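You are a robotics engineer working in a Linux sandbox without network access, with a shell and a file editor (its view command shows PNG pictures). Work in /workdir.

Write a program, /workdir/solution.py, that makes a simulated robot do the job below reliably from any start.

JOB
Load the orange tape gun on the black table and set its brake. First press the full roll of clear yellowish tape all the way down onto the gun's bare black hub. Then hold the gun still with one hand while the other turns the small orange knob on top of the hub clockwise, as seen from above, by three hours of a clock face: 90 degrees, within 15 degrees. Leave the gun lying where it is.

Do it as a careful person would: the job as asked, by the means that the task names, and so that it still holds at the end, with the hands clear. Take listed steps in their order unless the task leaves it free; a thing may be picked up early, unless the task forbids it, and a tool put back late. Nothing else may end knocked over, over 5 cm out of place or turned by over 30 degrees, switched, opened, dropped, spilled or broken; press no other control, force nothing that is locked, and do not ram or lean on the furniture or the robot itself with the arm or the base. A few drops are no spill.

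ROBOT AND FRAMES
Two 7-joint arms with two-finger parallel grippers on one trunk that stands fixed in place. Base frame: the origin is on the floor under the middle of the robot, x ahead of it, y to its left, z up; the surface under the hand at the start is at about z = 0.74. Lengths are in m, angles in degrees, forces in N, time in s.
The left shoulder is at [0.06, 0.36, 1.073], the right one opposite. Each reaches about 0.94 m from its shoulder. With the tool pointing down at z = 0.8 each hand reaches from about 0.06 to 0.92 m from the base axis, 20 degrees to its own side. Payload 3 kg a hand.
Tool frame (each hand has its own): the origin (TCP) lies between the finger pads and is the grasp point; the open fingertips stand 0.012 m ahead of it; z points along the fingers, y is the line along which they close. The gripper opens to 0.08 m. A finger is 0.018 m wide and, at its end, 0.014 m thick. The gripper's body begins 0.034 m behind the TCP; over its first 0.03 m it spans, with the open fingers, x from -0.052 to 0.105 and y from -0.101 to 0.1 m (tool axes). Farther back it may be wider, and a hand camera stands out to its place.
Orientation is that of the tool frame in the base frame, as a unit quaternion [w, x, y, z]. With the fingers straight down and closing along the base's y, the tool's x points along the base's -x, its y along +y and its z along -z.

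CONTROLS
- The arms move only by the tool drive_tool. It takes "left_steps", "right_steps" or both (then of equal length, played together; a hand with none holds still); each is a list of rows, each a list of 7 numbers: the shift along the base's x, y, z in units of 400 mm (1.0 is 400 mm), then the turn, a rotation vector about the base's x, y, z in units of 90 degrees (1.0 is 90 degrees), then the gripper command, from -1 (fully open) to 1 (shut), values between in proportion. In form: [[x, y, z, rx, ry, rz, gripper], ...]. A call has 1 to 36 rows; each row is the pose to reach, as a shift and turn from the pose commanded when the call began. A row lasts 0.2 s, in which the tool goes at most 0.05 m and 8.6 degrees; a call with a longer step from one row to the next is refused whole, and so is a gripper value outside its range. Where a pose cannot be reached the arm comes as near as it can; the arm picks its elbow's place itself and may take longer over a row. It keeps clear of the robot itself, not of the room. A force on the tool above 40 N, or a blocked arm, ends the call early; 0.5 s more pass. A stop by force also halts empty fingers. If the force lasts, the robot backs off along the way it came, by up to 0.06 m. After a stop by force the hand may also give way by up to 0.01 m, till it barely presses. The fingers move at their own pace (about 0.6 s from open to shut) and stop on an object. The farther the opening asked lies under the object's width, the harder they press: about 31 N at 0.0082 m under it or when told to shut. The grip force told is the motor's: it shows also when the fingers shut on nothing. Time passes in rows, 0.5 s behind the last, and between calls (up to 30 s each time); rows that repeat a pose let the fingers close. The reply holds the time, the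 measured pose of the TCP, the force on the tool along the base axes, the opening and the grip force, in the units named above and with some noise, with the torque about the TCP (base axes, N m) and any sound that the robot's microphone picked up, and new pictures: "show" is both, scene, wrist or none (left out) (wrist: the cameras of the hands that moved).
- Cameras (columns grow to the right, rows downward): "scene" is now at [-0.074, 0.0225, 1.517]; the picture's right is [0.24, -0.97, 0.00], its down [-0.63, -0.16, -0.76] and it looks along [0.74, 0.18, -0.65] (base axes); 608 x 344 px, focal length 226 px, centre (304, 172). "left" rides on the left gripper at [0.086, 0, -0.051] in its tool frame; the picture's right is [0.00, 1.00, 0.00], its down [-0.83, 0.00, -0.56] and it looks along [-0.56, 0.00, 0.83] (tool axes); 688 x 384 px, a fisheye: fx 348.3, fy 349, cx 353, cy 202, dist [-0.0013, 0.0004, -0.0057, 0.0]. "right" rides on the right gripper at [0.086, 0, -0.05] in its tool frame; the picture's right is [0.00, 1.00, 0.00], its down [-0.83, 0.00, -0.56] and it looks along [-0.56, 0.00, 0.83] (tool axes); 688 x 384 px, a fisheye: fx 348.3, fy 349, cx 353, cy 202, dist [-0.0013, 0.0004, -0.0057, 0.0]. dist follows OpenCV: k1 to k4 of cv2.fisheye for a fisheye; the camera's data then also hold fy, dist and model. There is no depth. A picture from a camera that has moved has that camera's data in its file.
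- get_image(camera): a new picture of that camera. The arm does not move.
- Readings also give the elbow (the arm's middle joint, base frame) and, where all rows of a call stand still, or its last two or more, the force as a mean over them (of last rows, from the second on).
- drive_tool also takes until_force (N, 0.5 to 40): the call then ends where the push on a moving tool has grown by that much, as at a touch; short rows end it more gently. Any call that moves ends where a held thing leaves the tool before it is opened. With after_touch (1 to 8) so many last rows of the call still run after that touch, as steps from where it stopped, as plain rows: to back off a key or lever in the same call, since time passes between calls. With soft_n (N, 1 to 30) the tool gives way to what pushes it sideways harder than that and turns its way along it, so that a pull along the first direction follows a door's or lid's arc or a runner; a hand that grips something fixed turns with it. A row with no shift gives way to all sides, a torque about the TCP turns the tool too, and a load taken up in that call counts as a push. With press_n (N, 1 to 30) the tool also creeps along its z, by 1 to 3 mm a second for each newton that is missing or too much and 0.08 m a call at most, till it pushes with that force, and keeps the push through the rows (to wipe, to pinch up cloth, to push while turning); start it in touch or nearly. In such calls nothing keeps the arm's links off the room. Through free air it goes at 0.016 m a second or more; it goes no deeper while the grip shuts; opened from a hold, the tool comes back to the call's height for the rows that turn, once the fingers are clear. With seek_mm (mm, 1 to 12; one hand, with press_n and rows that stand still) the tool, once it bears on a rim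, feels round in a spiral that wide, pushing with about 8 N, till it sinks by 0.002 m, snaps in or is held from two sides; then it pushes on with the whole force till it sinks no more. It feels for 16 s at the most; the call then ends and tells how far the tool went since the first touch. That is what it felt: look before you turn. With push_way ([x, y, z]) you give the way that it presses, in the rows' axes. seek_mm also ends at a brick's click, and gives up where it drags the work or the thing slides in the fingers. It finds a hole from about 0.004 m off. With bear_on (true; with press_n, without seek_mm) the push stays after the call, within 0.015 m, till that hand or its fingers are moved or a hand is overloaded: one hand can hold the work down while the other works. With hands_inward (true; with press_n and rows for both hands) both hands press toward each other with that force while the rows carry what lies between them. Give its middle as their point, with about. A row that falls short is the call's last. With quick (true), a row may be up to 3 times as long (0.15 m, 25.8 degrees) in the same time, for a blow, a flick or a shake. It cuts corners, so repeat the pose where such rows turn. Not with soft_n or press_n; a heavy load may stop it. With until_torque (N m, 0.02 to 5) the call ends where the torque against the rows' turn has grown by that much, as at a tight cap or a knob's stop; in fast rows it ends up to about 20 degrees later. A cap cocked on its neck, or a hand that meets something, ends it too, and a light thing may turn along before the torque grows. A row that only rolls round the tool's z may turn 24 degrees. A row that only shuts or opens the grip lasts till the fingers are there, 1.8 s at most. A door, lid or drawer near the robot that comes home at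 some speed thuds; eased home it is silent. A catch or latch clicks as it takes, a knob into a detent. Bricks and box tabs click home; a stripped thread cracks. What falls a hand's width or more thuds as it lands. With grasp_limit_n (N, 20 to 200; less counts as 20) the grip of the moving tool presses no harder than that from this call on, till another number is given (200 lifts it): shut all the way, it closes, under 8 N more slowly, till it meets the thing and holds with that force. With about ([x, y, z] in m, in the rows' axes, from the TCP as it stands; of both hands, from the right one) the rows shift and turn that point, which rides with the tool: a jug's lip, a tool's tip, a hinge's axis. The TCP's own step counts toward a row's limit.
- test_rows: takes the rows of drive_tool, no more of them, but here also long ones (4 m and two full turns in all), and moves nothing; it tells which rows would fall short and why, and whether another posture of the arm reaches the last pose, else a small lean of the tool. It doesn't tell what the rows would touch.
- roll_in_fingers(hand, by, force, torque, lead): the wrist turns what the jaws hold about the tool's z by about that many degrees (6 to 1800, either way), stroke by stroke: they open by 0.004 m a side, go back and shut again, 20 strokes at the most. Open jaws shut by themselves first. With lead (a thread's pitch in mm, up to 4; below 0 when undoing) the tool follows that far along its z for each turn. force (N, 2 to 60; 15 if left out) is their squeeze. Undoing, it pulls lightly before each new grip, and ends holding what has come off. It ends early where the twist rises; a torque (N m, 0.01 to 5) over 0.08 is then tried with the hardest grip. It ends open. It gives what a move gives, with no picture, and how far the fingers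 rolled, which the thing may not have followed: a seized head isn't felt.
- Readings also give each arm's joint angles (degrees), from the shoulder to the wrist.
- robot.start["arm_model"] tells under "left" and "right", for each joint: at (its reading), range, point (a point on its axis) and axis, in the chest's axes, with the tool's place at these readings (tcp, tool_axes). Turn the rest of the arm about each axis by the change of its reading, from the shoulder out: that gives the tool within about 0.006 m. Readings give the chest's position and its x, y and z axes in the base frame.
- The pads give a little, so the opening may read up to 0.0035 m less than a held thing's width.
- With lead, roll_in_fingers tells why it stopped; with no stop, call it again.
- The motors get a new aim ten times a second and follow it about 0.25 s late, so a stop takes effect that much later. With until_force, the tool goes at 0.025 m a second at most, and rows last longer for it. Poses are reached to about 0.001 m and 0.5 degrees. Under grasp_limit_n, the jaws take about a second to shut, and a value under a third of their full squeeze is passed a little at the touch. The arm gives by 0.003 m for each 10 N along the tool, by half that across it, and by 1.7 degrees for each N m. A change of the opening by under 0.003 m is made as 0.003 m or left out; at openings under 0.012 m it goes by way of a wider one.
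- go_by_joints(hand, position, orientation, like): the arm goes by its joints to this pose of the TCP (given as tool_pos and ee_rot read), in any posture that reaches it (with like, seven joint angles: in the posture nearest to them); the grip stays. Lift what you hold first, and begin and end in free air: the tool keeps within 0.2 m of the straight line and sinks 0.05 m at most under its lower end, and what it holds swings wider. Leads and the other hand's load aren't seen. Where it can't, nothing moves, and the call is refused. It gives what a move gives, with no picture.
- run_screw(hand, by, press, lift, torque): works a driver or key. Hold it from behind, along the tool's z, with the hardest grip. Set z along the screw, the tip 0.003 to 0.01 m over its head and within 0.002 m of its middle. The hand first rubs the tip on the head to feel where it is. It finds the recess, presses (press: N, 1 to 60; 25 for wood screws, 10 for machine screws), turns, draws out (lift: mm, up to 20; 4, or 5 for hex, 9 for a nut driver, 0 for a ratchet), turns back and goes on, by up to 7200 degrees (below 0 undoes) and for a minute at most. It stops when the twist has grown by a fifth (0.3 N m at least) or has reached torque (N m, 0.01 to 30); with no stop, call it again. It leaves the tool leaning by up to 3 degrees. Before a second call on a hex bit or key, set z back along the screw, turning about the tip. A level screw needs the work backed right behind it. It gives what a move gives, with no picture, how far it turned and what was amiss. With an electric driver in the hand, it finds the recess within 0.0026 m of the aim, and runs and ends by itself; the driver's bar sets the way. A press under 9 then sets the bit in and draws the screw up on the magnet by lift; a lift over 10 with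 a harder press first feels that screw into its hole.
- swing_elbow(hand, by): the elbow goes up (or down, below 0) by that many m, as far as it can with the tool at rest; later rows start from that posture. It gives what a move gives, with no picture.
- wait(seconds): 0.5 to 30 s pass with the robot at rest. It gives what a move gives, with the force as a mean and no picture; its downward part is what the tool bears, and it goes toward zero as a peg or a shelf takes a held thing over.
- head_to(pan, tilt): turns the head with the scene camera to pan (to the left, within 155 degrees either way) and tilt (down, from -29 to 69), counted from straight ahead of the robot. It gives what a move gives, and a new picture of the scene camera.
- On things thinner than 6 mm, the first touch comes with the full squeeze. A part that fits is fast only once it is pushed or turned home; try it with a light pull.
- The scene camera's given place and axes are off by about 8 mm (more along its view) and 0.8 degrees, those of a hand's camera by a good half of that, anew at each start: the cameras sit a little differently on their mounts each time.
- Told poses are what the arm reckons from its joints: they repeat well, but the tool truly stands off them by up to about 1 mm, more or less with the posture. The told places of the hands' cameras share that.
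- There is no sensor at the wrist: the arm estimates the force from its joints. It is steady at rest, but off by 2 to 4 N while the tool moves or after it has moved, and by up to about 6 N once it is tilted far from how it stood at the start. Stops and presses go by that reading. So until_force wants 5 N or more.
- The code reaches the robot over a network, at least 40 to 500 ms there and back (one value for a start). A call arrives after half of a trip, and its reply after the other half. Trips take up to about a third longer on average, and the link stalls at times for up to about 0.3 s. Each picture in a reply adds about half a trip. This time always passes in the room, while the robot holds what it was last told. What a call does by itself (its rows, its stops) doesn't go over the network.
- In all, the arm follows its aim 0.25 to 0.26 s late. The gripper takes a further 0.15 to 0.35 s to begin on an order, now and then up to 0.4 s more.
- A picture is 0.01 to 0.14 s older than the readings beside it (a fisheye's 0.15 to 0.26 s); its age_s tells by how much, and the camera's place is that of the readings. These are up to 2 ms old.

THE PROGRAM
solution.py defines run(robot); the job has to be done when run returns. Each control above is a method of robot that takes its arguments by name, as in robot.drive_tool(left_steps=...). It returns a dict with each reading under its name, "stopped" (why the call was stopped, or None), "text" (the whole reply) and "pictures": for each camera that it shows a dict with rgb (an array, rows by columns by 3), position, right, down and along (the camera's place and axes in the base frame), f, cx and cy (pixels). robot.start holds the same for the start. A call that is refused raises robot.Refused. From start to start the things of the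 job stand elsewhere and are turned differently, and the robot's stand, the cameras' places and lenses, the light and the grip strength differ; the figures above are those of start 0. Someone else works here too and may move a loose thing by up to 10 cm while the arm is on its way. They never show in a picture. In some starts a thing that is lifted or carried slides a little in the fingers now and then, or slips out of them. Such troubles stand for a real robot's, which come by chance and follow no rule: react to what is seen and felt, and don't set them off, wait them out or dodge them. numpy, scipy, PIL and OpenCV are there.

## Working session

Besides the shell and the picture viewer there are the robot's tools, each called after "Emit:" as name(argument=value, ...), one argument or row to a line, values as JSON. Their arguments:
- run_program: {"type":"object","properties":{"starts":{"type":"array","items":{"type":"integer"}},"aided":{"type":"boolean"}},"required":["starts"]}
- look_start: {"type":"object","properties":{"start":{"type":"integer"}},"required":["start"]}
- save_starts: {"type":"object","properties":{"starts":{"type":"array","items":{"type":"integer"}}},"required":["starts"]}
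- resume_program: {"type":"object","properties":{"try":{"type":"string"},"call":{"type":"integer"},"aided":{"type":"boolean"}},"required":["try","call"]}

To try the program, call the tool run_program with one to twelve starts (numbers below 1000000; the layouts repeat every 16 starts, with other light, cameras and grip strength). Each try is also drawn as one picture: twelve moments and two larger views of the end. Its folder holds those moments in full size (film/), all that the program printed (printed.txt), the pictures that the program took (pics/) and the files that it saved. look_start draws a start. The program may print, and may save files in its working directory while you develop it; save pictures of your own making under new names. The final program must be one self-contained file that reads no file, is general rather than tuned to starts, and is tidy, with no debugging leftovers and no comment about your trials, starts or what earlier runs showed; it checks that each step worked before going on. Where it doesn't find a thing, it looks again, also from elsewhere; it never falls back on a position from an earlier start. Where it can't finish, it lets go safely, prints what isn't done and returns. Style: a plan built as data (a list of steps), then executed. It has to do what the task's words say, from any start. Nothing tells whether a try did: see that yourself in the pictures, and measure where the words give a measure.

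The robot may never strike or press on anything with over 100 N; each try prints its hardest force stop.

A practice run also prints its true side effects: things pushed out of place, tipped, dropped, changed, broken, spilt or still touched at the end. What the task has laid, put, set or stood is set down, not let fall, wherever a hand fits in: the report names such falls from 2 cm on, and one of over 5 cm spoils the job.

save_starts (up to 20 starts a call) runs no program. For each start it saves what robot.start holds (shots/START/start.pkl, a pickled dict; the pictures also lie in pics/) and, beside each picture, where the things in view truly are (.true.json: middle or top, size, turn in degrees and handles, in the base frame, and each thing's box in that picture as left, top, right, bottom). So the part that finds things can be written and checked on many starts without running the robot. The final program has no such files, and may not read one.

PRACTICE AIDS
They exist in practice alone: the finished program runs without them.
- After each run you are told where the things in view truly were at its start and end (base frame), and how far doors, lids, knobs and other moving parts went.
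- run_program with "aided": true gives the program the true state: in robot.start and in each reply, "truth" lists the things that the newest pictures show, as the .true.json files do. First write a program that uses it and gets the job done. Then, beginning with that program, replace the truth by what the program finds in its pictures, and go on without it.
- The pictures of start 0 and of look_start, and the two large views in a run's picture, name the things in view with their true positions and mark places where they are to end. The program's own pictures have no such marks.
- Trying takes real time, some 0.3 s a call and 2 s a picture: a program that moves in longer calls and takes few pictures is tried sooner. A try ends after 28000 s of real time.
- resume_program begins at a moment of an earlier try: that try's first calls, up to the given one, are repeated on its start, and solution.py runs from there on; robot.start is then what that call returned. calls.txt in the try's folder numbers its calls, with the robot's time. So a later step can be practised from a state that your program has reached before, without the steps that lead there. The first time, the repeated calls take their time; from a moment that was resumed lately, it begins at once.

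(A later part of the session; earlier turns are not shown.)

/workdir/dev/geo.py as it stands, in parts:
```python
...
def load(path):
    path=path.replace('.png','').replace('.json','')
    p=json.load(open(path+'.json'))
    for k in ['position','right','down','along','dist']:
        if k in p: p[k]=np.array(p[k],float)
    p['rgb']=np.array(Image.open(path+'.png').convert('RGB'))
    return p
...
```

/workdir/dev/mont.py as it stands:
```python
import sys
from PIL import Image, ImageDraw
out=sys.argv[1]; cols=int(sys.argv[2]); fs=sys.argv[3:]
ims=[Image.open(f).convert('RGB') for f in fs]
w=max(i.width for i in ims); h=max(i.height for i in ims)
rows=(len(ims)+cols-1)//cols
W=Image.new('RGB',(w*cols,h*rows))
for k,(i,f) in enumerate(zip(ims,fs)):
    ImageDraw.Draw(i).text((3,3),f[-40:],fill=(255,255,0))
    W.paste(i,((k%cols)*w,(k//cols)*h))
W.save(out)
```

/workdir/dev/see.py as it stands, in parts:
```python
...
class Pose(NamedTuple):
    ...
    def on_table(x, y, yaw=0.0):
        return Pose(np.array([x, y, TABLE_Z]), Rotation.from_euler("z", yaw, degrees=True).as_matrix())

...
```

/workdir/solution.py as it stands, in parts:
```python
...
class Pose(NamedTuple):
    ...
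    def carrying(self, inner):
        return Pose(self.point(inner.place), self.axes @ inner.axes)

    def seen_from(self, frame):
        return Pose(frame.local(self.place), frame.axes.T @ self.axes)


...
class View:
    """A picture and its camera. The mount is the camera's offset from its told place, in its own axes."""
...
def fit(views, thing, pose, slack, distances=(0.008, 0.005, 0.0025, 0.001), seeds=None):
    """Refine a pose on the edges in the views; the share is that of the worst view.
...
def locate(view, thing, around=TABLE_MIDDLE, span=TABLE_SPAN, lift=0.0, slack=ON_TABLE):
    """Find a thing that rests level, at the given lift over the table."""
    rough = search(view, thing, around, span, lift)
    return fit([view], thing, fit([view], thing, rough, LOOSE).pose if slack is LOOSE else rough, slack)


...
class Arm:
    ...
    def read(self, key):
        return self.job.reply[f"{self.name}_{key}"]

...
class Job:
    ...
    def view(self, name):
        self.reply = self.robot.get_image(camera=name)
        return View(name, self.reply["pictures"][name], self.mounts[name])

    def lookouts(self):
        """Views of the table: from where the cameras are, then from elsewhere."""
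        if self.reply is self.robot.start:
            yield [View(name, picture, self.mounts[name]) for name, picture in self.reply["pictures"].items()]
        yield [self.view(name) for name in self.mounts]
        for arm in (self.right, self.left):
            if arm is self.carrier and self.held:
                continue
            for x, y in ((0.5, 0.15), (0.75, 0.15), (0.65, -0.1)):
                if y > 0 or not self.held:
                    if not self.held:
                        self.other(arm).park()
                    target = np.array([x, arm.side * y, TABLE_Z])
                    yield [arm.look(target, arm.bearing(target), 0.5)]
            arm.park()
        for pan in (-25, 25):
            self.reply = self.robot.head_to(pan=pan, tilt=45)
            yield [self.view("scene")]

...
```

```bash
            if best.share > GOOD_SHARE:
                return Pose.on_table(best.pose.place, best.pose.yaw)
        raise Setback(f"the {thing.name} is nowhere to be seen")

    def relocate_gun(self, take_view):
        """Place the gun exactly from a close view, following it if it has been moved. Returns that view."""
        for _ in range(4):
            view = take_view()
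            sighting = fit([view], GUN, self.gun, ON_TABLE, (0.004, 0.002, 0.001))
            if sighting.share < GOOD_SHARE:
                sighting = locate(view, GUN, self.gun.place, 0.15)
            print("gun", view.name, sighting.pose.place.round(4), round(sighting.pose.yaw, 2), round(sighting.share, 2))  # DEV
            if sighting.share < GOOD_SHARE:
                self.gun = self.spot(GUN)
                continue
            before, self.gun = self.gun, Pose.on_table(sighting.pose.point(HUB_TOP * UP), sighting.pose.yaw)
            if apart(before.place, self.gun.place) < 0.015:
                return view
        raise Setback("the gun cannot be placed exactly")

    def view_gun(self, arm):
        middle = self.gun.point(GUN_MIDDLE)
        return arm.look(middle, arm.bearing(middle) - arm.side * 45, 0.24)

    def view_knob(self):
        """From over the knob, with the left hand turned away from the one that holds the gun."""
        yaw = self.gun.yaw + 20
        place = self.gun.point(0.16 * UP) + 0.06 * heading(yaw)
        self.left.rise(place[2])
        self.left.move(place, yaw, 0, opening=FULLY_OPEN)
        return self.view("left")

    def roll_on_hub(self, view):
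        """The roll's pose if the view shows it on the hub, else None."""
        for lift in (SEAT, 0.025, 0.045):
            sighting = locate(view, ROLL, self.gun.place, 0.03, lift, LOOSE)
            print("on hub", sighting.pose.place.round(4), round(sighting.pose.lean, 1), round(sighting.share, 2))  # DEV
            if sighting.share > GOOD_SHARE and apart(sighting.pose.place, self.gun.place) < 0.01:
                return sighting.pose
        return None

    def check_held(self):
        """Make sure that the roll is still in the fingers, and see how it sits there."""
        arm = self.carrier
        if not arm.holds(WALL_WIDTH):
            self.held = None
            raise Setback("the roll slipped out of the fingers")
        view = self.view(arm.name)
        expected = arm.pose.carrying(self.held)
        sightings = [fit([view], ROLL, Pose(expected.place - drop * UP, expected.axes), LOOSE) for drop in (0, 0.007, 0.014)]
        best = max(sightings, key=lambda sighting: sighting.share)
        print("held", self.held.place.round(4), best.pose.seen_from(arm.pose).place.round(4), round(best.pose.lean, 1), round(best.share, 2))  # DEV
        if best.share > 0.5:
            self.held = best.pose.seen_from(arm.pose)

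    def carry(self, foot, yaw, **options):
        """Bring the roll upright to where the middle of its underside is at the foot. Returns whether it was stopped."""
        arm = self.carrier
        axis = self.held.axes[:, 2]
        tilt = math.degrees(math.atan2(axis[0], -axis[2]))
        return arm.attempt(foot - tool_axes(yaw, tilt) @ self.held.place, yaw, tilt, **options)

    def release_roll(self):
        self.held = None
        self.carrier.grip(WALL_WIDTH + 0.008)
        self.carrier.rise()


def survey(job):
    """Look at the gun from three sides with each hand: that places the gun, and the cameras on their mounts."""
    gun = job.spot(GUN)
    job.roll = job.roll or job.spot(ROLL)
    carrier = choose_carrier(job, job.roll, gun)
    views, seeds = [], []
    for arm in (job.other(carrier), carrier):
        job.other(arm).park()
        for swing, distance in ((70, 0.21), (0, 0.3), (-70, 0.21)):
            middle = gun.point(GUN_MIDDLE)
            view = arm.look(middle, arm.bearing(middle) + arm.side * swing, distance)
            sighting = locate(view, GUN, gun.place, 0.13, slack=LOOSE)
            print("survey", arm.name, sighting.pose.place.round(4), round(sighting.pose.yaw, 1), round(sighting.share, 2))  # DEV
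            if sighting.share > GOOD_SHARE:
                gun = Pose.on_table(sighting.pose.place, sighting.pose.yaw)
                views.append(view)
                seeds.append(sighting.pose)
    if any(sum(view.name == name for view in views) < 2 for name in SIDES):
        raise Setback("too few good views of the gun")
    sighting = fit(views, GUN, gun, ON_TABLE * (1, 1, 0.1, 0.1, 0.1, 1), (0.001, 0.002, 0.0015), seeds)
    print("surveyed", sighting.pose.place.round(4), round(sighting.pose.yaw, 2), round(sighting.share, 2), {v.name: (v.mount * 1000).round(1) for v in views})  # DEV
    if sighting.share < GOOD_SHARE:
        raise Setback("the views of the gun do not agree")
    job.mounts.update({view.name: view.mount for view in views})
    job.gun = Pose.on_table(sighting.pose.place, sighting.pose.yaw)


def choose_carrier(job, roll, gun):
    return min((job.left, job.right), key=lambda arm: max(wall_grip(arm, thing.place, gun).cost for thing in (roll, gun)))


def pick_roll(job):
    """Take the roll by its wall, looking again at each stage of the way in."""
    for _ in range(5):
        job.roll = job.roll or job.spot(ROLL)
        arm = job.carrier = choose_carrier(job, job.roll, job.gun)
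        job.other(arm).park()
        grip = wall_grip(arm, job.roll.place, job.gun)
        arm.rise()
        arm.move(at_height(grip.place, CLEAR_Z), grip.yaw, 0, opening=0.055)
        expected, job.roll = job.roll, None
        sighting = locate(job.view(arm.name), ROLL, expected.place, 0.15)
        print("roll", arm.name, sighting.pose.place.round(4), round(sighting.share, 2))  # DEV
        if sighting.share > GOOD_SHARE:
            job.roll = Pose.on_table(sighting.pose.point(ROLL_HEIGHT * UP))
            if apart(job.roll.place, expected.place) < 0.02:
                break
    else:
        raise Setback("the roll was not where it had been seen")
    roll, job.roll = job.roll, None
    place = at_height(grip.place + roll.place - expected.place, TABLE_Z + ROLL_HEIGHT + FINGERTIP - GRIP_DEPTH)
    arm.move(place + (GRIP_DEPTH + 0.012) * UP, stride=0.025)
    arm.move(place, until_force=8)
    sighting = fit([job.view(arm.name)], ROLL, roll, ON_TABLE, (0.004, 0.002, 0.001))
    print("roll low", sighting.pose.place.round(4), round(sighting.share, 2), arm.place)  # DEV
    if sighting.share < 0.4 or apart(sighting.pose.place, roll.place) > 0.005:
        raise Setback("the roll is not between the fingers")
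    arm.grip(0)
    if not arm.holds(WALL_WIDTH):
        raise Setback("the fingers did not close on the roll's wall")
    job.held = roll.seen_from(arm.pose)
    job.roll = roll


def mount_roll(job):
    """Carry the roll over the hub and lower it on as far as the fingers can go."""
    arm, watcher = job.carrier, job.other(job.carrier)
    over = (NUT_TOP + 0.022) * UP
    job.roll = None
    arm.rise(arm.place[2] + TABLE_Z + over[2] - arm.pose.point(job.held.place)[2])
    for _ in range(4):
        yaw = wall_grip(arm, job.gun.place, job.gun).yaw
        if arm.holds(WALL_WIDTH):
            job.carry(job.gun.point(over), yaw, stride=0.03)
        if arm.holds(WALL_WIDTH):
            sighting = fit([job.view(watcher.name)], GUN, job.gun, ON_TABLE)
            print("watch", watcher.name, sighting.pose.place.round(4), round(sighting.pose.yaw, 1), round(sighting.share, 2))  # DEV
        job.check_held()
        if sighting.share > 0.4 and apart(sighting.pose.place, job.gun.place) < 0.012:
            job.carry(job.gun.point((NUT_TOP + 0.006) * UP), yaw, stride=0.02)
            foot_under_tips = job.held.place[2] - FINGERTIP
            stopped = job.carry(job.gun.point((HUB_TOP + 0.003 - foot_under_tips) * UP), yaw, until_force=12)
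            foot = job.gun.local(arm.pose.point(job.held.place))
            print("lowered", stopped, foot.round(4), arm.place, arm.read("wrist_force"), arm.read("width"))  # DEV
            if foot[2] < HUB_TOP - 0.015 or not arm.holds(WALL_WIDTH):
                job.release_roll()
                return
            job.carry(job.gun.point(over), yaw, stride=0.02)
        job.carry(job.gun.point(over) + (0, arm.side * 0.27, 0), yaw, stride=0.03)
        job.relocate_gun(lambda: job.view_gun(watcher))
        watcher.park()
    raise Setback("the roll does not go onto the hub")


def press_roll(job):
    """Press the roll home with both fingertips, and feel that it stands at its seat."""
    arm = job.left
    job.right.park()
    roll = job.roll_on_hub(job.relocate_gun(job.view_knob))
    if roll is None:
        raise Setback("the roll is not on the hub")
    seated_z = TABLE_Z + SEAT + ROLL_HEIGHT + FINGERTIP
    arm.move(at_height(job.gun.place, roll.place[2] + ROLL_HEIGHT + FINGERTIP + 0.035), job.gun.yaw, 0, opening=FULLY_OPEN)
    for force in (22, 30, 36):
        touched = arm.attempt(at_height(job.gun.place, seated_z - 0.015), until_force=force)
        job.pressed_z = arm.place[2]
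        print("pressed", touched, arm.place, arm.read("wrist_force"))  # DEV
        if touched and abs(job.pressed_z - seated_z) < 0.003:
            return
        arm.rise(job.pressed_z + 0.01)
    raise Setback("the roll is not down on its seat")


def hold_gun(job):
    """Pinch the cheek plate with the right hand, after feeling how high it lies."""
    arm = job.right
    view = job.relocate_gun(job.view_knob)
    if job.nut is None:
        job.nut = nut_phase(view, job.gun)
    gun = job.gun
    yaw = gun.yaw + HOLD_YAW
    place = gun.point(HOLD_PLACE) + (PLATE_TOP + 0.015) * UP
    arm.move(place + 0.07 * UP - 0.06 * heading(yaw), yaw, HOLD_TILT, opening=0.013)
    arm.move(place + 0.012 * UP, stride=0.025)
    if not arm.attempt(place - 0.01 * UP, until_force=6) or abs(arm.place[2] - place[2]) > 0.005:
        raise Setback("the cheek plate was not felt where it was seen")
    touch_z = arm.place[2]
    arm.move(at_height(place, touch_z + 0.008))
    arm.grip(0.076)
    arm.settle(at_height(place, touch_z - 0.0037), yaw, HOLD_TILT, until_force=10)
    print("pinch", round(touch_z, 4), arm.place - at_height(place, touch_z))  # DEV
    arm.grip(PLATE_LENGTH - 0.013)
    print("pinched", arm.read("width"), arm.read("grip_force"), arm.read("wrist_force"))  # DEV
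    if not arm.holds(PLATE_LENGTH, 0.0025):
        raise Setback("the fingers did not close on the cheek plate")


def turn_knob(job):
    """Turn the knob clockwise with the left hand, and see by its nut that it has followed."""
    arm = job.left
    view = job.relocate_gun(job.view_knob)
    nut = nut_phase(view, job.gun)
    print("nut", np.degrees(np.angle([job.nut, nut])) / 6, abs(job.nut), abs(nut))  # DEV
    gun = job.gun
    arm.settle(at_height(gun.place, job.pressed_z + 0.035), gun.yaw + KNOB_YAW, 0, opening=0.034)
    arm.settle(at_height(gun.place, job.pressed_z - 0.002), until_force=8)
    arm.grip(0)
    print("knob", arm.place, arm.read("width"), arm.read("wrist_force"), arm.read("moment"))  # DEV
    if not arm.holds(KNOB_WIDTH, 0.003):
        raise Setback("the fingers did not close on the knob")
    before = arm.yaw
    stopped = arm.attempt(yaw=before - (KNOB_TURN - job.turned) - 1.5, tilt=0, turn=5, until_torque=1.0)
    job.turned += before - arm.yaw
    print("turned", stopped, job.turned, arm.read("width"), arm.read("wrist_force"), arm.read("moment"), job.right.read("width"))  # DEV
    arm.grip(0.034)
    nut = nut_phase(job.relocate_gun(job.view_knob), job.gun)
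    print("nut after", np.degrees(np.angle(nut)) / 6, abs(nut))  # DEV


def let_go(job):
    """Set down the roll if it is in a hand, open both hands and lift them off."""
    for arm in (job.left, job.right):
        if arm is job.carrier and job.held and arm.holds(WALL_WIDTH):
            foot = arm.pose.point(job.held.place)
            if foot[2] > TABLE_Z + NUT_TOP:
                foot = job.gun.point((-0.08, arm.side * 0.2, foot[2] - TABLE_Z))
                job.carry(foot, arm.yaw, stride=0.03)
            job.carry(at_height(foot, TABLE_Z - 0.01), arm.yaw, until_force=8)
            job.release_roll()
        if arm.opening < arm.read("width") - 0.004:
            arm.grip(min(FULLY_OPEN, arm.read("width") + 0.014))
        if arm.tilt < -30 and arm.place[2] < CLEAR_Z - 0.01:
            arm.rise(arm.place[2] + 0.02)
            arm.attempt(at_height(arm.place, CLEAR_Z) - 0.06 * heading(arm.yaw), stride=0.025)
        arm.rise()
    job.held = None


def clear_hands(job):
    let_go(job)
    job.right.park()
    job.left.park()


class Step(NamedTuple):
    aim: str
    action: Callable
    tries: int
    retry_from: Callable  # where to take the plan up again after a setback


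PLAN = [
    Step("find the gun and the roll", survey, 3, survey),
    Step("pick up the roll", pick_roll, 6, pick_roll),
    Step("set the roll on the hub", mount_roll, 5, pick_roll),
    Step("press the roll all the way down", press_roll, 3, press_roll),
    Step("hold the gun still", hold_gun, 4, hold_gun),
    Step("turn the knob by a quarter turn", turn_knob, 3, hold_gun),
    Step("take the hands away", clear_hands, 2, clear_hands),
]


def run(robot):
    np.set_printoptions(suppress=True)  # DEV
    job = Job(robot)
    actions = [step.action for step in PLAN]
    setbacks = [0] * len(PLAN)
    index = 0
    while index < len(PLAN):
        step = PLAN[index]
        try:
            step.action(job)
            print(f"Done: {step.aim}.", job.reply["time"])  # DEV
            index += 1
        except (Setback, robot.Refused) as trouble:
            print(f"Could not {step.aim}: {trouble}.")
            let_go(job)
            setbacks[index] += 1
            if setbacks[index] == step.tries:
                print("Not done: " + "; ".join(left.aim for left in PLAN[index:]) + ".")
                return
            index = actions.index(step.retry_from)
    print("The roll is seated and the brake is set.")
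E
python3 -c "import solution" && python3 - <<'E'
import sys,json; sys.path.insert(0,'/workdir'); sys.path.insert(0,'/workdir/dev')
import pickle, numpy as np, solution as S
class R: pass
for s in range(16):
    r=R(); r.start=pickle.load(open(f'/workdir/shots/{s}/start.pkl','rb'))
    j=S.Job(r)
    import io,contextlib
    with contextlib.redirect_stdout(io.StringIO()): g=j.spot(S.GUN); ro=j.spot(S.ROLL)
    c=S.choose_carrier(j,ro,g)
    print(s,g.place[:2].round(3),round(g.yaw,1),ro.place[:2].round(3),c.name,[[ (round(w.cost,2),round(w.yaw+a.side*90-a.bearing(t.place))) for t in (ro,g) for w in [S.wall_grip(a,t.place,g)]] for a in (j.left,j.right)], round(j.left.yaw,1), round(j.left.tilt,1))
E
```

```text
0 [0.646 0.131] 0.0 [ 0.814 -0.277] right [[(3.92, 0), (0.58, 0)], [(0.71, 0), (0.72, 0)]] -0.1 0.0
1 [0.589 0.072] -0.5 [ 0.538 -0.162] right [[(0.66, 0), (0.55, 0)], [(0.47, 0), (0.64, 0)]] 0.0 0.0
2 [0.593 0.169] 0.3 [ 0.767 -0.16 ] right [[(1.63, 0), (0.52, 0)], [(0.69, 0), (0.7, 0)]] 0.0 0.0
3 [0.643 0.222] -0.2 [0.44  0.023] left [[(0.46, 0), (0.55, 0)], [(0.49, 0), (0.78, 0)]] -0.0 0.1
4 [0.647 0.173] 0.2 [0.487 0.069] left [[(0.47, 0), (0.57, 0)], [(0.56, 0), (0.75, 0)]] 0.1 0.0
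5 [0.599 0.119] -1.1 [ 0.737 -0.25 ] right [[(2.34, 0), (0.54, 0)], [(0.64, 0), (0.67, 0)]] -0.0 0.1
6 [0.542 0.123] -0.5 [ 0.542 -0.213] right [[(0.7, 0), (0.49, 0)], [(0.46, 0), (0.63, 0)]] -0.1 0.0
7 [0.743 0.12 ] -0.2 [ 0.67  -0.093] left [[(0.71, 0), (0.68, 0)], [(0.62, 0), (0.79, 0)]] 0.0 0.0
8 [0.598 0.173] -0.2 [ 0.486 -0.079] left [[(0.56, 0), (0.52, 0)], [(0.46, 0), (0.71, 0)]] 0.0 0.0
9 [0.593 0.07 ] -0.3 [ 0.469 -0.161] left [[(0.61, 0), (0.56, 0)], [(0.41, 0), (0.64, 0)]] 0.1 0.0
10 [0.599 0.218] -0.4 [ 0.555 -0.065] left [[(0.6, 0), (0.51, 0)], [(0.53, 0), (0.74, 0)]] -0.1 -0.1
11 [0.645 0.072] -0.2 [ 0.562 -0.14 ] left [[(0.66, 0), (0.6, 0)], [(0.5, 0), (0.68, 0)]] 0.0 0.0
12 [0.589 0.068] -0.4 [ 0.534 -0.169] right [[(0.66, 0), (0.56, 0)], [(0.46, 0), (0.63, 0)]] -0.1 0.0
13 [0.698 0.126] 0.0 [ 0.516 -0.238] left [[(0.7, 0), (0.63, 0)], [(0.42, 0), (0.75, 0)]] 0.0 0.0
14 [0.641 0.019] -0.3 [ 0.829 -0.322] right [[(4.77, 0), (0.63, 0)], [(0.72, 0), (0.65, 0)]] 0.0 0.0
15 [0.655 0.127] -0.0 [ 0.563 -0.143] left [[(0.66, 0), (0.59, 0)], [(0.5, 0), (0.72, 0)]] 0.0 0.0
```

Emit:
run_program(
  starts=[16,23],
)

```text
start 16: the program crashed; ended at 8 s after 3 calls; force stops 0; side effects: none; picture: runs/010_start16/film.png
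truly, at the start (base frame, m): clear tape roll middle [0.812, -0.285, 0.776], turned -54.0 degrees; orange tape gun hub top [0.647, 0.122, 0.746], turned -90.0 degrees; orange tape gun middle [0.737, 0.084, 0.782], turned -90.0 degrees; orange gun brake knob middle [0.647, 0.122, 0.823], turned to 0.0 degrees (shut 0.0, open 180.0); orange gun hub spring middle [0.665, 0.153, 0.778], slid to -0.0 (shut 0.0, open 0.004); orange gun hub middle [0.647, 0.121, 0.777], turned to -0.0 degrees (shut 0.0, open 360.0)
truly, at the end (base frame, m): clear tape roll middle [0.812, -0.285, 0.776], turned -54.0 degrees; orange tape gun hub top [0.647, 0.122, 0.746], turned -90.0 degrees; orange tape gun middle [0.737, 0.084, 0.782], turned -90.0 degrees; orange gun brake knob middle [0.647, 0.122, 0.823], turned to 0.0 degrees (shut 0.0, open 180.0); orange gun tape guide middle [0.738, 0.042, 0.786], turned to -0.2 degrees (shut 0.0, open 38.0); orange gun roller middle [0.711, 0.024, 0.782], turned to -0.0 degrees (shut 0.0, open 360.0); orange gun hub middle [0.647, 0.121, 0.777], turned to -0.0 degrees (shut 0.0, open 360.0); orange gun wiper middle [0.646, 0.003, 0.782], turned to 0.0 degrees (shut -20.0, open 50.0); eighth clear tape length middle [0.795, -0.23, 0.776], turned to 0.0 degrees (shut 0.0, open 140.0); clear tape end middle [0.776, -0.24, 0.776], turned to 0.0 degrees (shut 0.0, open 140.0); seventh clear tape length middle [0.816, -0.228, 0.776], turned to 0.0 degrees (shut 0.0, open 140.0); sixth clear tape length middle [0.837, -0.233, 0.776], turned to 0.0 degrees (shut 0.0, open 140.0)
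truly, parts that move: orange gun brake knob turns from 0 (shut) to 180 (open) degrees: 0 at the start, 0 to 0 on the way, 0 at the end; orange gun hub spring slides from 0 (shut) to 4 (open) mm: -0 at the start, -0 to -0 on the way, -0 at the end; orange gun hub turns from 0 (shut) to 360 (open) degrees: -0 at the start, -0 to -0 on the way, -0 at the end; orange gun tape guide turns from 0 (shut) to 38 (open) degrees: -0.2 at the start, -0.2 to -0.2 on the way, -0.2 at the end; orange gun roller turns from 0 (shut) to 360 (open) degrees: -0 at the start, -0 to -0 on the way, -0 at the end; orange gun wiper turns from -20 (shut) to 50 (open) degrees: 0 at the start, 0 to 0 on the way, 0 at the end; eighth clear tape length turns from 0 (shut) to 140 (open) degrees: 0 at the start, 0 to 0 on the way, 0 at the end; clear tape end turns from 0 (shut) to 140 (open) degrees: 0 at the start, 0 to 0 on the way, 0 at the end
spot tape gun [('scene', array([0.658, 0.106, 0.746]), np.float64(0.82)), ('right', array([0.641, 0.118, 0.747]), np.float64(0.98)), ('left', array([0.65 , 0.122, 0.739]), np.float64(1.0))]
spot tape roll [('scene', array([ 0.782, -0.292,  0.772]), np.float64(0.95)), ('right', array([ 0.807, -0.288,  0.742]), np.float64(0.97)), ('left', array([ 0.81 , -0.273,  0.749]), np.float64(0.9))]
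survey left [0.6488 0.1267 0.7378] -0.2 0.99
Traceback (most recent call last):
  File "solution.py", line 796, in run
    step.action(job)
    ~~~~~~~~~~~^^^^^
  File "solution.py", line 595, in survey
    view = arm.look(middle, arm.bearing(middle) + arm.side * swing, distance)
  File "solution.py", line 440, in look
    self.rise()
    ~~~~~~~~~^^
  File "solution.py", line 426, in rise
    if self.place[2] < z - 0.005:
       ^^^^^^^^^^
  File "solution.py", line 366, in place
    return self.pose.place
           ^^^^^^^^^
  File "solution.py", line 361, in pose
    w, x, y, z = self.read("ee_rot")
                 ~~~~~~~~~^^^^^^^^^^
  File "solution.py", line 357, in read
    return self.job.reply[f"{self.name}_{key}"]
           ~~~~~~~~~~~~~~^^^^^^^^^^^^^^^^^^^^^^
KeyError: 'left_ee_rot'

start 23: the program crashed; ended at 8 s after 3 calls; force stops 0; side effects: none; picture: runs/010_start23/film.png
truly, at the start (base frame, m): clear tape roll middle [0.674, -0.091, 0.776], turned -81.0 degrees; orange tape gun hub top [0.747, 0.122, 0.746], turned -90.0 degrees; orange tape gun middle [0.837, 0.084, 0.782], turned -90.0 degrees; orange gun brake knob middle [0.747, 0.122, 0.823], turned to 0.0 degrees (shut 0.0, open 180.0); clear tape end middle [0.662, -0.035, 0.776], turned to 0.0 degrees (shut 0.0, open 140.0); eighth clear tape length middle [0.684, -0.034, 0.776], turned to 0.0 degrees (shut 0.0, open 140.0); orange gun hub spring middle [0.765, 0.153, 0.778], slid to -0.0 (shut 0.0, open 0.004); orange gun hub middle [0.747, 0.121, 0.777], turned to -0.0 degrees (shut 0.0, open 360.0); orange gun wiper middle [0.746, 0.003, 0.782], turned to 0.0 degrees (shut -20.0, open 50.0)
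truly, at the end (base frame, m): clear tape roll middle [0.674, -0.091, 0.776], turned -81.0 degrees; orange tape gun hub top [0.747, 0.122, 0.746], turned -90.0 degrees; orange tape gun middle [0.837, 0.084, 0.782], turned -90.0 degrees; orange gun brake knob middle [0.747, 0.122, 0.823], turned to 0.0 degrees (shut 0.0, open 180.0); orange gun wiper middle [0.746, 0.003, 0.782], turned to 0.0 degrees (shut -20.0, open 50.0); eighth clear tape length middle [0.684, -0.034, 0.776], turned to 0.0 degrees (shut 0.0, open 140.0); clear tape end middle [0.662, -0.035, 0.776], turned to 0.0 degrees (shut 0.0, open 140.0); seventh clear tape length middle [0.704, -0.042, 0.776], turned to 0.0 degrees (shut 0.0, open 140.0); orange gun hub middle [0.747, 0.121, 0.777], turned to -0.0 degrees (shut 0.0, open 360.0); orange gun roller middle [0.811, 0.024, 0.782], turned to -0.0 degrees (shut 0.0, open 360.0); orange gun hub spring middle [0.765, 0.153, 0.778], slid to -0.0 (shut 0.0, open 0.004); orange gun tape guide middle [0.838, 0.042, 0.786], turned to -0.2 degrees (shut 0.0, open 38.0)
truly, parts that move: orange gun brake knob turns from 0 (shut) to 180 (open) degrees: 0 at the start, 0 to 0 on the way, 0 at the end; clear tape end turns from 0 (shut) to 140 (open) degrees: 0 at the start, 0 to 0 on the way, 0 at the end; eighth clear tape length turns from 0 (shut) to 140 (open) degrees: 0 at the start, 0 to 0 on the way, 0 at the end; orange gun hub spring slides from 0 (shut) to 4 (open) mm: -0 at the start, -0 to -0 on the way, -0 at the end; orange gun hub turns from 0 (shut) to 360 (open) degrees: -0 at the start, -0 to -0 on the way, -0 at the end; orange gun wiper turns from -20 (shut) to 50 (open) degrees: 0 at the start, 0 to 0 on the way, 0 at the end; orange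 gun roller turns from 0 (shut) to 360 (open) degrees: -0 at the start, -0 to -0 on the way, -0 at the end; orange gun tape guide turns from 0 (shut) to 38 (open) degrees: -0.2 at the start, -0.2 to -0.2 on the way, -0.2 at the end
spot tape gun [('scene', array([0.768, 0.129, 0.749]), np.float64(0.75)), ('right', array([0.747, 0.128, 0.712]), np.float64(0.53)), ('left', array([0.74 , 0.12 , 0.744]), np.float64(0.96))]
spot tape roll [('scene', array([ 0.678, -0.083,  0.76 ]), np.float64(0.97)), ('right', array([ 0.666, -0.095,  0.738]), np.float64(1.0)), ('left', array([ 0.663, -0.085,  0.75 ]), np.float64(1.0))]
survey right [0.743  0.1239 0.7368] -0.6 1.0
Traceback (most recent call last):
  File "solution.py", line 796, in run
    step.action(job)
    ~~~~~~~~~~~^^^^^
  File "solution.py", line 595, in survey
    view = arm.look(middle, arm.bearing(middle) + arm.side * swing, distance)
  File "solution.py", line 440, in look
    self.rise()
    ~~~~~~~~~^^
  File "solution.py", line 426, in rise
    if self.place[2] < z - 0.005:
       ^^^^^^^^^^
  File "solution.py", line 366, in place
    return self.pose.place
           ^^^^^^^^^
  File "solution.py", line 361, in pose
    w, x, y, z = self.read("ee_rot")
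                 ~~~~~~~~~^^^^^^^^^^
  File "solution.py", line 357, in read
    return self.job.reply[f"{self.name}_{key}"]
           ~~~~~~~~~~~~~~^^^^^^^^^^^^^^^^^^^^^^
KeyError: 'right_ee_rot'
```

```bash
cd /workdir; python3 - <<'E'
s=open('solution.py').read()
s=s.replace('''        self.reply = self.robot.get_image(camera=name)
        return View(name, self.reply["pictures"][name], self.mounts[name])''','''        return View(name, self.robot.get_image(camera=name)["pictures"][name], self.mounts[name])''')
s=s.replace('''            self.reply = self.robot.head_to(pan=pan, tilt=45)
''','''            self.robot.head_to(pan=pan, tilt=45)
''')
s=s.replace('''    np.set_printoptions(suppress=True)  # DEV''','''    np.set_printoptions(suppress=True, legacy="1.25")  # DEV''')
open('solution.py','w').write(s)
E
```

```text
(no output)
```

Emit:
run_program(
  starts=[16,23],
)

```text
start 16: the program ran to its end; ended at 203 s after 106 calls; force stops 0; side effects: none; picture: runs/011_start16/film.png
truly, at the start (base frame, m): clear tape roll middle [0.812, -0.285, 0.776], turned -54.0 degrees; orange tape gun hub top [0.647, 0.122, 0.746], turned -90.0 degrees; orange tape gun middle [0.737, 0.084, 0.782], turned -90.0 degrees; orange gun brake knob middle [0.647, 0.122, 0.823], turned to 0.0 degrees (shut 0.0, open 180.0); orange gun hub spring middle [0.665, 0.153, 0.778], slid to -0.0 (shut 0.0, open 0.004); orange gun hub middle [0.647, 0.121, 0.777], turned to -0.0 degrees (shut 0.0, open 360.0)
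truly, at the end (base frame, m): clear tape roll middle [0.65, 0.115, 0.782], turned -151.0 degrees; orange tape gun middle [0.743, 0.087, 0.782], turned -84.0 degrees; orange gun brake knob middle [0.649, 0.115, 0.823], turned to 91.8 degrees (shut 0.0, open 180.0)
truly, parts that move: orange gun brake knob turns from 0 (shut) to 180 (open) degrees: 0 at the start, 0 to 91.8 on the way, 91.8 at the end; orange gun hub spring slides from 0 (shut) to 4 (open) mm: -0 at the start, -0 to 2.4 on the way, 2.3 at the end; orange gun hub turns from 0 (shut) to 360 (open) degrees: -0 at the start, -0 to 0.4 on the way, 0.2 at the end; orange gun tape guide turns from 0 (shut) to 38 (open) degrees: -0.2 at the start, -0.2 to -0.2 on the way, -0.2 at the end; orange gun roller turns from 0 (shut) to 360 (open) degrees: -0 at the start, -0.1 to -0 on the way, -0.1 at the end; orange gun wiper turns from -20 (shut) to 50 (open) degrees: 0 at the start, -0.3 to 0.2 on the way, 0 at the end; eighth clear tape length turns from 0 (shut) to 140 (open) degrees: 0 at the start, 0 to 0 on the way, 0 at the end; clear tape end turns from 0 (shut) to 140 (open) degrees: 0 at the start, 0 to 0 on the way, 0 at the end
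 -0.2858  0.7406] 0.99
roll low [ 0.8099 -0.2858  0.7409] 0.99 [ 0.763  -0.2904  0.8001]
Done: pick up the roll. 42.1
watch left [0.6448 0.1035 0.7401] 5.6 0.55
held [-0.0001 -0.0479  0.0599] [-0.0003 -0.045   0.0642] 0.5 1.0
gun left [0.6478 0.124  0.7405] -0.87 1.0
Could not set the roll on the hub: the roll slipped out of the fingers.
spot tape roll [('left', array([ 0.639, -0.134,  0.746]), 0.9), ('right', array([ 0.648, -0.146,  0.741]), 0.98), ('scene', array([ 0.659, -0.169,  0.743]), 0.97)]
roll right [ 0.6483 -0.1463  0.7408] 1.0
roll low [ 0.6483 -0.1461  0.741 ] 0.99 [ 0.6027 -0.1629  0.8005]
Done: pick up the roll. 69.4
Could not set the roll on the hub: the roll slipped out of the fingers.
spot tape roll [('left', array([0.451, 0.067, 0.753]), 0.98), ('right', array([0.463, 0.057, 0.741]), 0.98), ('scene', array([0.476, 0.037, 0.74 ]), 0.97)]
roll left [0.466  0.0557 0.7415] 0.99
roll low [0.4665 0.055  0.7413] 0.99 [0.4278 0.0844 0.8001]
Done: pick up the roll. 90.5
Could not set the roll on the hub: the roll slipped out of the fingers.
spot tape roll [('left', array([0.376, 0.126, 0.743]), 0.97), ('right', array([0.377, 0.134, 0.737]), 0.95), ('scene', array([0.366, 0.111, 0.757]), 0.96)]
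roll left [0.3722 0.1238 0.7412] 0.97
roll low [0.3724 0.1239 0.7416] 0.99 [0.3338 0.1521 0.8007]
Done: pick up the roll. 102.3
watch right [0.6597 0.1177 0.74  ] 4.1 0.7
held [0.0004 0.0484 0.0607] [0.0012 0.0483 0.0731] 0.0 0.92
gun right [0.6507 0.1158 0.741 ] 4.82 0.97
watch right [0.66   0.1174 0.74  ] 4.5 0.74
held [0.0012 0.0483 0.0731] [0.0013 0.0484 0.0732] 0.4 0.95
lowered False [ 0.0001 -0.0002  0.0137] [0.6054 0.1329 0.8268] [1.0, -0.1, -1.6] 0.0205
Done: set the roll on the hub. 134.2
gun left [0.649  0.1164 0.741 ] 5.23 0.99
on hub [0.6488 0.1157 0.7484] 1.0 0.97
pressed True [0.6499 0.1162 0.8307] [0.5, -0.3, 1.6]
Done: press the roll all the way down. 144.2
gun left [0.6489 0.1163 0.741 ] 5.22 0.99
pinch 0.8384 [-0.00020203  0.00066083 -0.0028    ]
pinched 0.0581 24.8 [1.9, 1.6, 3.0]
Done: hold the gun still. 164.2
gun left [0.6488 0.1165 0.7407] 5.02 0.9
nut [-25.030205 -24.732668] 0.54477966 0.53838646
knob [0.6483 0.1165 0.829 ] 0.0224 [-0.4, -2.5, 1.6] [0.0, 0.04, 0.05]
turned False 91.42157068577504 0.0224 [4.4, 0.0, 0.4] [-0.12, 0.02, 0.19] 0.0581
gun left [0.6488 0.117  0.7407] 4.84 0.9
nut after 3.1437752 0.49007082
Done: turn the knob by a quarter turn. 188.1
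Done: take the hands away. 203.0
The roll is seated and the brake is set.

start 23: the program ran to its end; ended at 149 s after 72 calls; force stops 0; side effects: none; picture: runs/011_start23/film.png
truly, at the start (base frame, m): clear tape roll middle [0.674, -0.091, 0.776], turned -81.0 degrees; orange tape gun hub top [0.747, 0.122, 0.746], turned -90.0 degrees; orange tape gun middle [0.837, 0.084, 0.782], turned -90.0 degrees; orange gun brake knob middle [0.747, 0.122, 0.823], turned to 0.0 degrees (shut 0.0, open 180.0); clear tape end middle [0.662, -0.035, 0.776], turned to 0.0 degrees (shut 0.0, open 140.0); eighth clear tape length middle [0.684, -0.034, 0.776], turned to 0.0 degrees (shut 0.0, open 140.0); orange gun hub spring middle [0.765, 0.153, 0.778], slid to -0.0 (shut 0.0, open 0.004); orange gun hub middle [0.747, 0.121, 0.777], turned to -0.0 degrees (shut 0.0, open 360.0); orange gun wiper middle [0.746, 0.003, 0.782], turned to 0.0 degrees (shut -20.0, open 50.0)
truly, at the end (base frame, m): clear tape roll middle [0.749, 0.122, 0.782], turned -63.0 degrees; orange tape gun middle [0.838, 0.083, 0.782], turned -90.0 degrees; orange gun brake knob middle [0.748, 0.121, 0.823], turned to 90.8 degrees (shut 0.0, open 180.0)
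truly, parts that move: orange gun brake knob turns from 0 (shut) to 180 (open) degrees: 0 at the start, 0 to 90.8 on the way, 90.8 at the end; clear tape end turns from 0 (shut) to 140 (open) degrees: 0 at the start, 0 to 0 on the way, 0 at the end; eighth clear tape length turns from 0 (shut) to 140 (open) degrees: 0 at the start, 0 to 0 on the way, 0 at the end; orange gun hub spring slides from 0 (shut) to 4 (open) mm: -0 at the start, -0 to 2 on the way, 1.6 at the end; orange gun hub turns from 0 (shut) to 360 (open) degrees: -0 at the start, -3 to -0 on the way, -2.9 at the end; orange gun wiper turns from -20 (shut) to 50 (open) degrees: 0 at the start, 0 to 0 on the way, 0 at the end; orange gun roller turns from 0 (shut) to 360 (open) degrees: -0 at the start, -0.1 to -0 on the way, -0.1 at the end; orange gun tape guide turns from 0 (shut) to 38 (open) degrees: -0.2 at the start, -0.2 to -0.2 on the way, -0.2 at the end
spot tape gun [('scene', array([0.768, 0.129, 0.749]), 0.75), ('right', array([0.747, 0.128, 0.712]), 0.53), ('left', array([0.74 , 0.12 , 0.744]), 0.96)]
spot tape roll [('scene', array([ 0.678, -0.083,  0.76 ]), 0.97), ('right', array([ 0.666, -0.095,  0.738]), 1.0), ('left', array([ 0.663, -0.085,  0.75 ]), 1.0)]
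survey right [0.743  0.1239 0.737 ] -0.6 1.0
survey right [0.743  0.1173 0.7372] -0.7 0.99
survey right [0.7494 0.1169 0.7375] -0.6 0.99
survey left [0.7449 0.1189 0.7445] -0.6 0.99
survey left [0.7432 0.1228 0.7449] -0.6 1.0
survey left [0.7467 0.1246 0.7451] -0.5 1.0
surveyed [0.7468 0.1216 0.74  ] -0.44 0.99 {'right': array([-0.6,  3. ,  1.2, -9.2,  6.4,  1. ]), 'left': array([ 0.3, -1.4,  5.6, -5.4, -0.1, -2.8])}
Done: find the gun and the roll. 32.6
roll left [ 0.6736 -0.0914  0.7405] 0.99
roll low [ 0.674  -0.091   0.7408] 0.98 [ 0.6358 -0.0631  0.8003]
Done: pick up the roll. 43.9
Could not set the roll on the hub: the roll slipped out of the fingers.
spot tape roll [('left', array([ 0.677, -0.092,  0.741]), 1.0), ('right', array([ 0.68 , -0.093,  0.741]), 0.94), ('scene', array([ 0.692, -0.089,  0.749]), 0.92)]
roll left [ 0.6776 -0.0918  0.7408] 0.99
roll low [ 0.6779 -0.0915  0.7409] 0.97 [ 0.6392 -0.0626  0.7998]
Done: pick up the roll. 58.2
watch right [0.7518 0.1236 0.7401] -0.8 0.74
held [-0.0006  0.0483  0.0598] [-0.0006  0.0478  0.0586] 0.6 0.93
lowered False [ 0.0001 -0.0005  0.0295] [0.7015 0.1371 0.8278] [2.0, -0.6, -0.8] 0.0206
Done: set the roll on the hub. 74.0
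gun left [0.7467 0.1212 0.7398] -0.3 0.99
on hub [0.747  0.1212 0.7468] 0.6 0.97
pressed True [0.7485 0.1211 0.8301] [0.3, 1.0, 4.1]
Done: press the roll all the way down. 84.4
gun left [0.7471 0.121  0.7397] -0.28 0.99
pinch 0.8388 [-0.00003087 -0.00041812 -0.004     ]
pinched 0.0583 31.0 [2.6, -1.3, 3.4]
Done: hold the gun still. 105.6
gun left [0.7474 0.121  0.7395] -0.17 0.91
nut [-29.91021  29.92821] 0.6193098 0.5977237
knob [0.7477 0.1208 0.8272] 0.0222 [-0.8, 1.0, 2.1] [-0.02, -0.15, -0.13]
turned False 91.34441999074899 0.0222 [1.1, 1.5, 1.9] [-0.04, 0.16, 0.11] 0.0583
gun left [0.7483 0.1213 0.7396] -0.49 0.91
nut after -1.2025983 0.5902913
Done: turn the knob by a quarter turn. 132.3
Done: take the hands away. 148.5
The roll is seated and the brake is set.
```

```bash
cd /workdir; head -14 runs/011_start16/printed.txt | cut -c1-220; cat runs/011_start16/calls.txt | awk '{printf "%s | ", $0} NR%4==0{print ""}' | head -24; ls runs/011_start16 runs/011_start16/pics | grep -v json | tr '\n' ' '
```

```text
spot tape gun [('scene', array([0.658, 0.106, 0.746]), 0.82), ('right', array([0.641, 0.118, 0.747]), 0.98), ('left', array([0.65 , 0.122, 0.739]), 1.0)]
spot tape roll [('scene', array([ 0.782, -0.292,  0.772]), 0.95), ('right', array([ 0.807, -0.288,  0.742]), 0.97), ('left', array([ 0.81 , -0.273,  0.749]), 0.9)]
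survey left [0.6489 0.1267 0.7372] -0.2 0.99
survey left [0.6516 0.1222 0.7378] -0.2 1.0
survey left [0.6497 0.1179 0.7379] -0.0 1.0
survey right [0.6427 0.121  0.7422] -0.3 1.0
survey right [0.645  0.1182 0.7432] -0.3 0.99
survey right [0.6489 0.1195 0.7438] -0.2 0.93
surveyed [0.6472 0.1229 0.74  ] -0.81 0.78 {'left': array([-2.3, -3.2, -5.2, -2.8, -0.6, 14.3]), 'right': array([ 4.8,  0.1,  2.7, -2.3, -7.9,  6.6])}
Done: find the gun and the roll. 30.8
roll right [ 0.8102 -0.2858  0.7406] 0.99
roll low [ 0.8099 -0.2858  0.7409] 0.99 [ 0.763  -0.2904  0.8001]
Done: pick up the roll. 42.1
watch left [0.6448 0.1035 0.7401] 5.6 0.55
1 4.4 s drive_tool | 2 7.1 s drive_tool | 3 7.4 s get_image | 4 10.8 s drive_tool | 
5 11.0 s get_image | 6 14.4 s drive_tool | 7 14.7 s get_image | 8 19.0 s drive_tool | 
9 23.5 s drive_tool | 10 23.7 s get_image | 11 27.1 s drive_tool | 12 27.3 s get_image | 
13 30.8 s drive_tool | 14 31.1 s get_image | 15 35.0 s drive_tool | 16 35.2 s get_image | 
17 37.2 s drive_tool | 18 39.7 s drive_tool | 19 40.0 s get_image | 20 42.1 s drive_tool | 
21 44.2 s drive_tool | 22 48.2 s drive_tool | 23 48.4 s get_image | 24 48.8 s get_image | 
25 51.7 s drive_tool | 26 55.4 s drive_tool | 27 55.7 s get_image | 28 59.5 s drive_tool | 
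29 59.8 s get_image | 30 60.1 s get_image | 31 60.5 s get_image | 32 62.5 s drive_tool | 
33 62.8 s get_image | 34 64.7 s drive_tool | 35 67.2 s drive_tool | 36 67.5 s get_image | 
37 69.4 s drive_tool | 38 71.5 s drive_tool | 39 73.7 s drive_tool | 40 74.1 s get_image | 
41 74.4 s get_image | 42 74.8 s get_image | 43 79.5 s drive_tool | 44 83.3 s drive_tool | 
45 83.5 s get_image | 46 85.6 s drive_tool | 47 88.2 s drive_tool | 48 88.4 s get_image | 
49 90.5 s drive_tool | 50 92.3 s drive_tool | 51 92.5 s get_image | 52 92.9 s get_image | 
53 93.2 s get_image | 54 95.3 s drive_tool | 55 95.5 s get_image | 56 97.4 s drive_tool | 
57 100.0 s drive_tool | 58 100.2 s get_image | 59 102.3 s drive_tool | 60 104.5 s drive_tool | 
61 107.4 s drive_tool | 62 107.6 s get_image | 63 108.0 s get_image | 64 111.2 s drive_tool | 
65 115.5 s drive_tool | 66 115.7 s get_image | 67 120.3 s drive_tool | 68 123.5 s drive_tool | 
69 123.7 s get_image | 70 124.1 s get_image | 71 125.9 s drive_tool | 72 130.5 s drive_tool | 
73 132.3 s drive_tool | 74 134.2 s drive_tool | 75 139.1 s drive_tool | 76 139.3 s get_image | 
77 141.2 s drive_tool | 78 144.2 s drive_tool | 79 145.9 s drive_tool | 80 147.6 s drive_tool | 
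81 147.8 s get_image | 82 152.3 s drive_tool | 83 154.2 s drive_tool | 84 155.9 s drive_tool | 
85 157.3 s drive_tool | 86 159.4 s drive_tool | 87 161.0 s drive_tool | 88 162.3 s drive_tool | 
89 164.2 s drive_tool | 90 165.6 s drive_tool | 91 165.8 s get_image | 92 168.6 s drive_tool | 
93 170.0 s drive_tool | 94 172.6 s drive_tool | 95 174.3 s drive_tool | 96 179.2 s drive_tool | 
runs/011_start16: calls.txt film film.png pics printed.txt solution.py  runs/011_start16/pics: 000_left.png 000_right.png 000_scene.png 004_left.png 006_left.png 009_left.png 013_right.png 015_right.png 018_right.png 020_right.png 024_right.png 029_left.png 030_right.png 034_left.png 037_left.png 038_right.png 039_scene.png 041_right.png 045_right.png 050_left.png 051_right.png 052_scene.png 056_left.png 059_left.png 063_left.png 064_right.png 065_scene.png 067_left.png 071_left.png 076_right.png 077_left.png 081_right.png 085_right.png 086_left.png 094_left.png 100_left.png 112_left.png 123_left.png 
```

View /workdir/runs/011_start16/film.png

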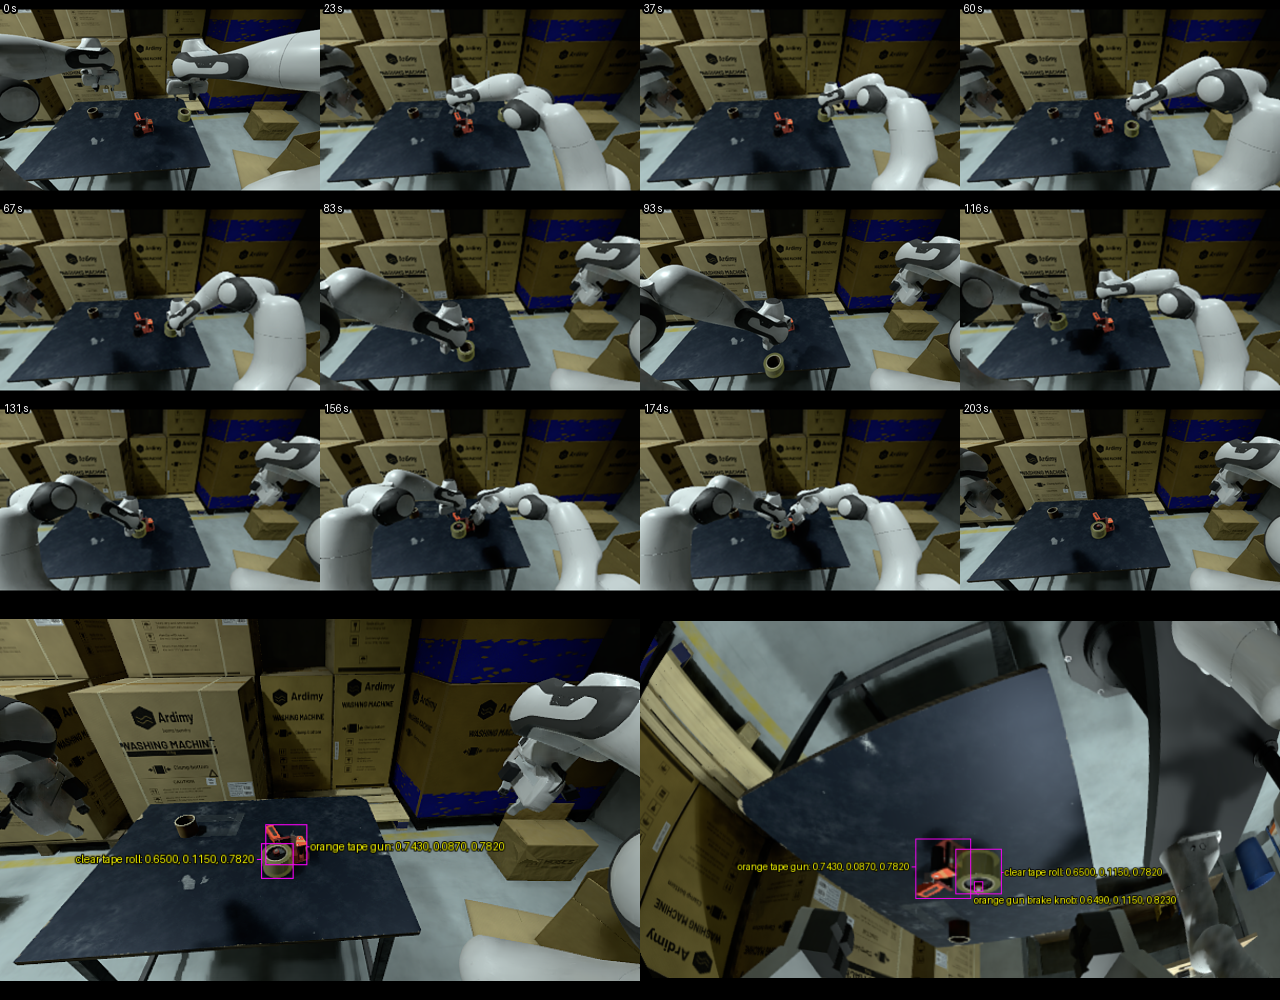

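```bash
cd /workdir; cat > dev/t_cal.py <<'E'
import sys,glob; sys.path.insert(0,'.'); sys.path.insert(0,'dev')
import numpy as np, solution as S
from geo import load
from scipy.spatial.transform import Rotation
np.set_printoptions(suppress=True,precision=1,linewidth=150)
for run,hub in [('011_start16',(0.6471,0.1221)),('011_start23',(0.7471,0.1221))]:
    fs=sorted(glob.glob(f'runs/{run}/pics/*.png'))[3:9]
    true=S.Pose.on_table(hub,0)
    for f in fs:
        n=f.split('_')[-1][:-4]; v=S.View(n,load(f),np.zeros(6))
        s=S.locate(v,S.GUN,true.place,0.05,slack=S.LOOSE); s=S.fit([v],S.GUN,s.pose,S.LOOSE,(0.001,0.001))
        cam=true.carrying(v.told.seen_from(s.pose)).seen_from(v.told)
        print(f[-22:],cam.place*1000,Rotation.from_matrix(cam.axes).as_rotvec()*1000,round(s.share,2),(v.told.place-true.place).round(3)*1000)
E
python3 dev/t_cal.py; python3 dev/mont.py dev/m1.png 3 runs/011_start16/pics/{024_right,029_left,030_right,045_right,076_right,077_left}.png
```

```text
rt16/pics/004_left.png [-4.7 -3.7 -4.5] [-4.8 10.5  3. ] 0.99 [  -5. -116.  254.]
rt16/pics/006_left.png [-5.2 -3.2 -4.6] [-3.   9.6  2.8] 1.0 [-84.  37. 328.]
rt16/pics/009_left.png [-3.6 -2.7 -4.4] [-2.3  3.   1.5] 1.0 [ 79.  88. 254.]
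t16/pics/013_right.png [3.2 1.2 3.6] [-0.5  3.1 -3.8] 1.0 [-61.   7. 254.]
t16/pics/015_right.png [ 0.6 -0.3  4.7] [-5.3  4.8 -2.5] 0.99 [ -74. -127.  328.]
t16/pics/018_right.png [ 2.4 -1.8  4.8] [-7.1 -4.6 -7.3] 0.94 [  59. -171.  254.]
t23/pics/004_right.png [-1.5  4.5  0.8] [-4.6 11.5 -4.4] 1.0 [-133.  -25.  254.]
t23/pics/006_right.png [-1.1  3.6  1.1] [-9.   9.1 -7.7] 0.99 [-127. -144.  329.]
t23/pics/009_right.png [-2.1  3.1  0.6] [-7.7 10.3 -6.2] 0.99 [ -23. -211.  254.]
rt23/pics/013_left.png [-0.6 -1.   5.7] [-6.9  4.9 -8.5] 0.99 [ -56. -105.  254.]
rt23/pics/016_left.png [-0.  -1.3  5.8] [-5.9  5.2 -8.8] 1.0 [-90.  22. 329.]
rt23/pics/018_left.png [-0.1 -1.   5.4] [-0.3  3.6 -8.3] 1.0 [ 19. 102. 254.]
```

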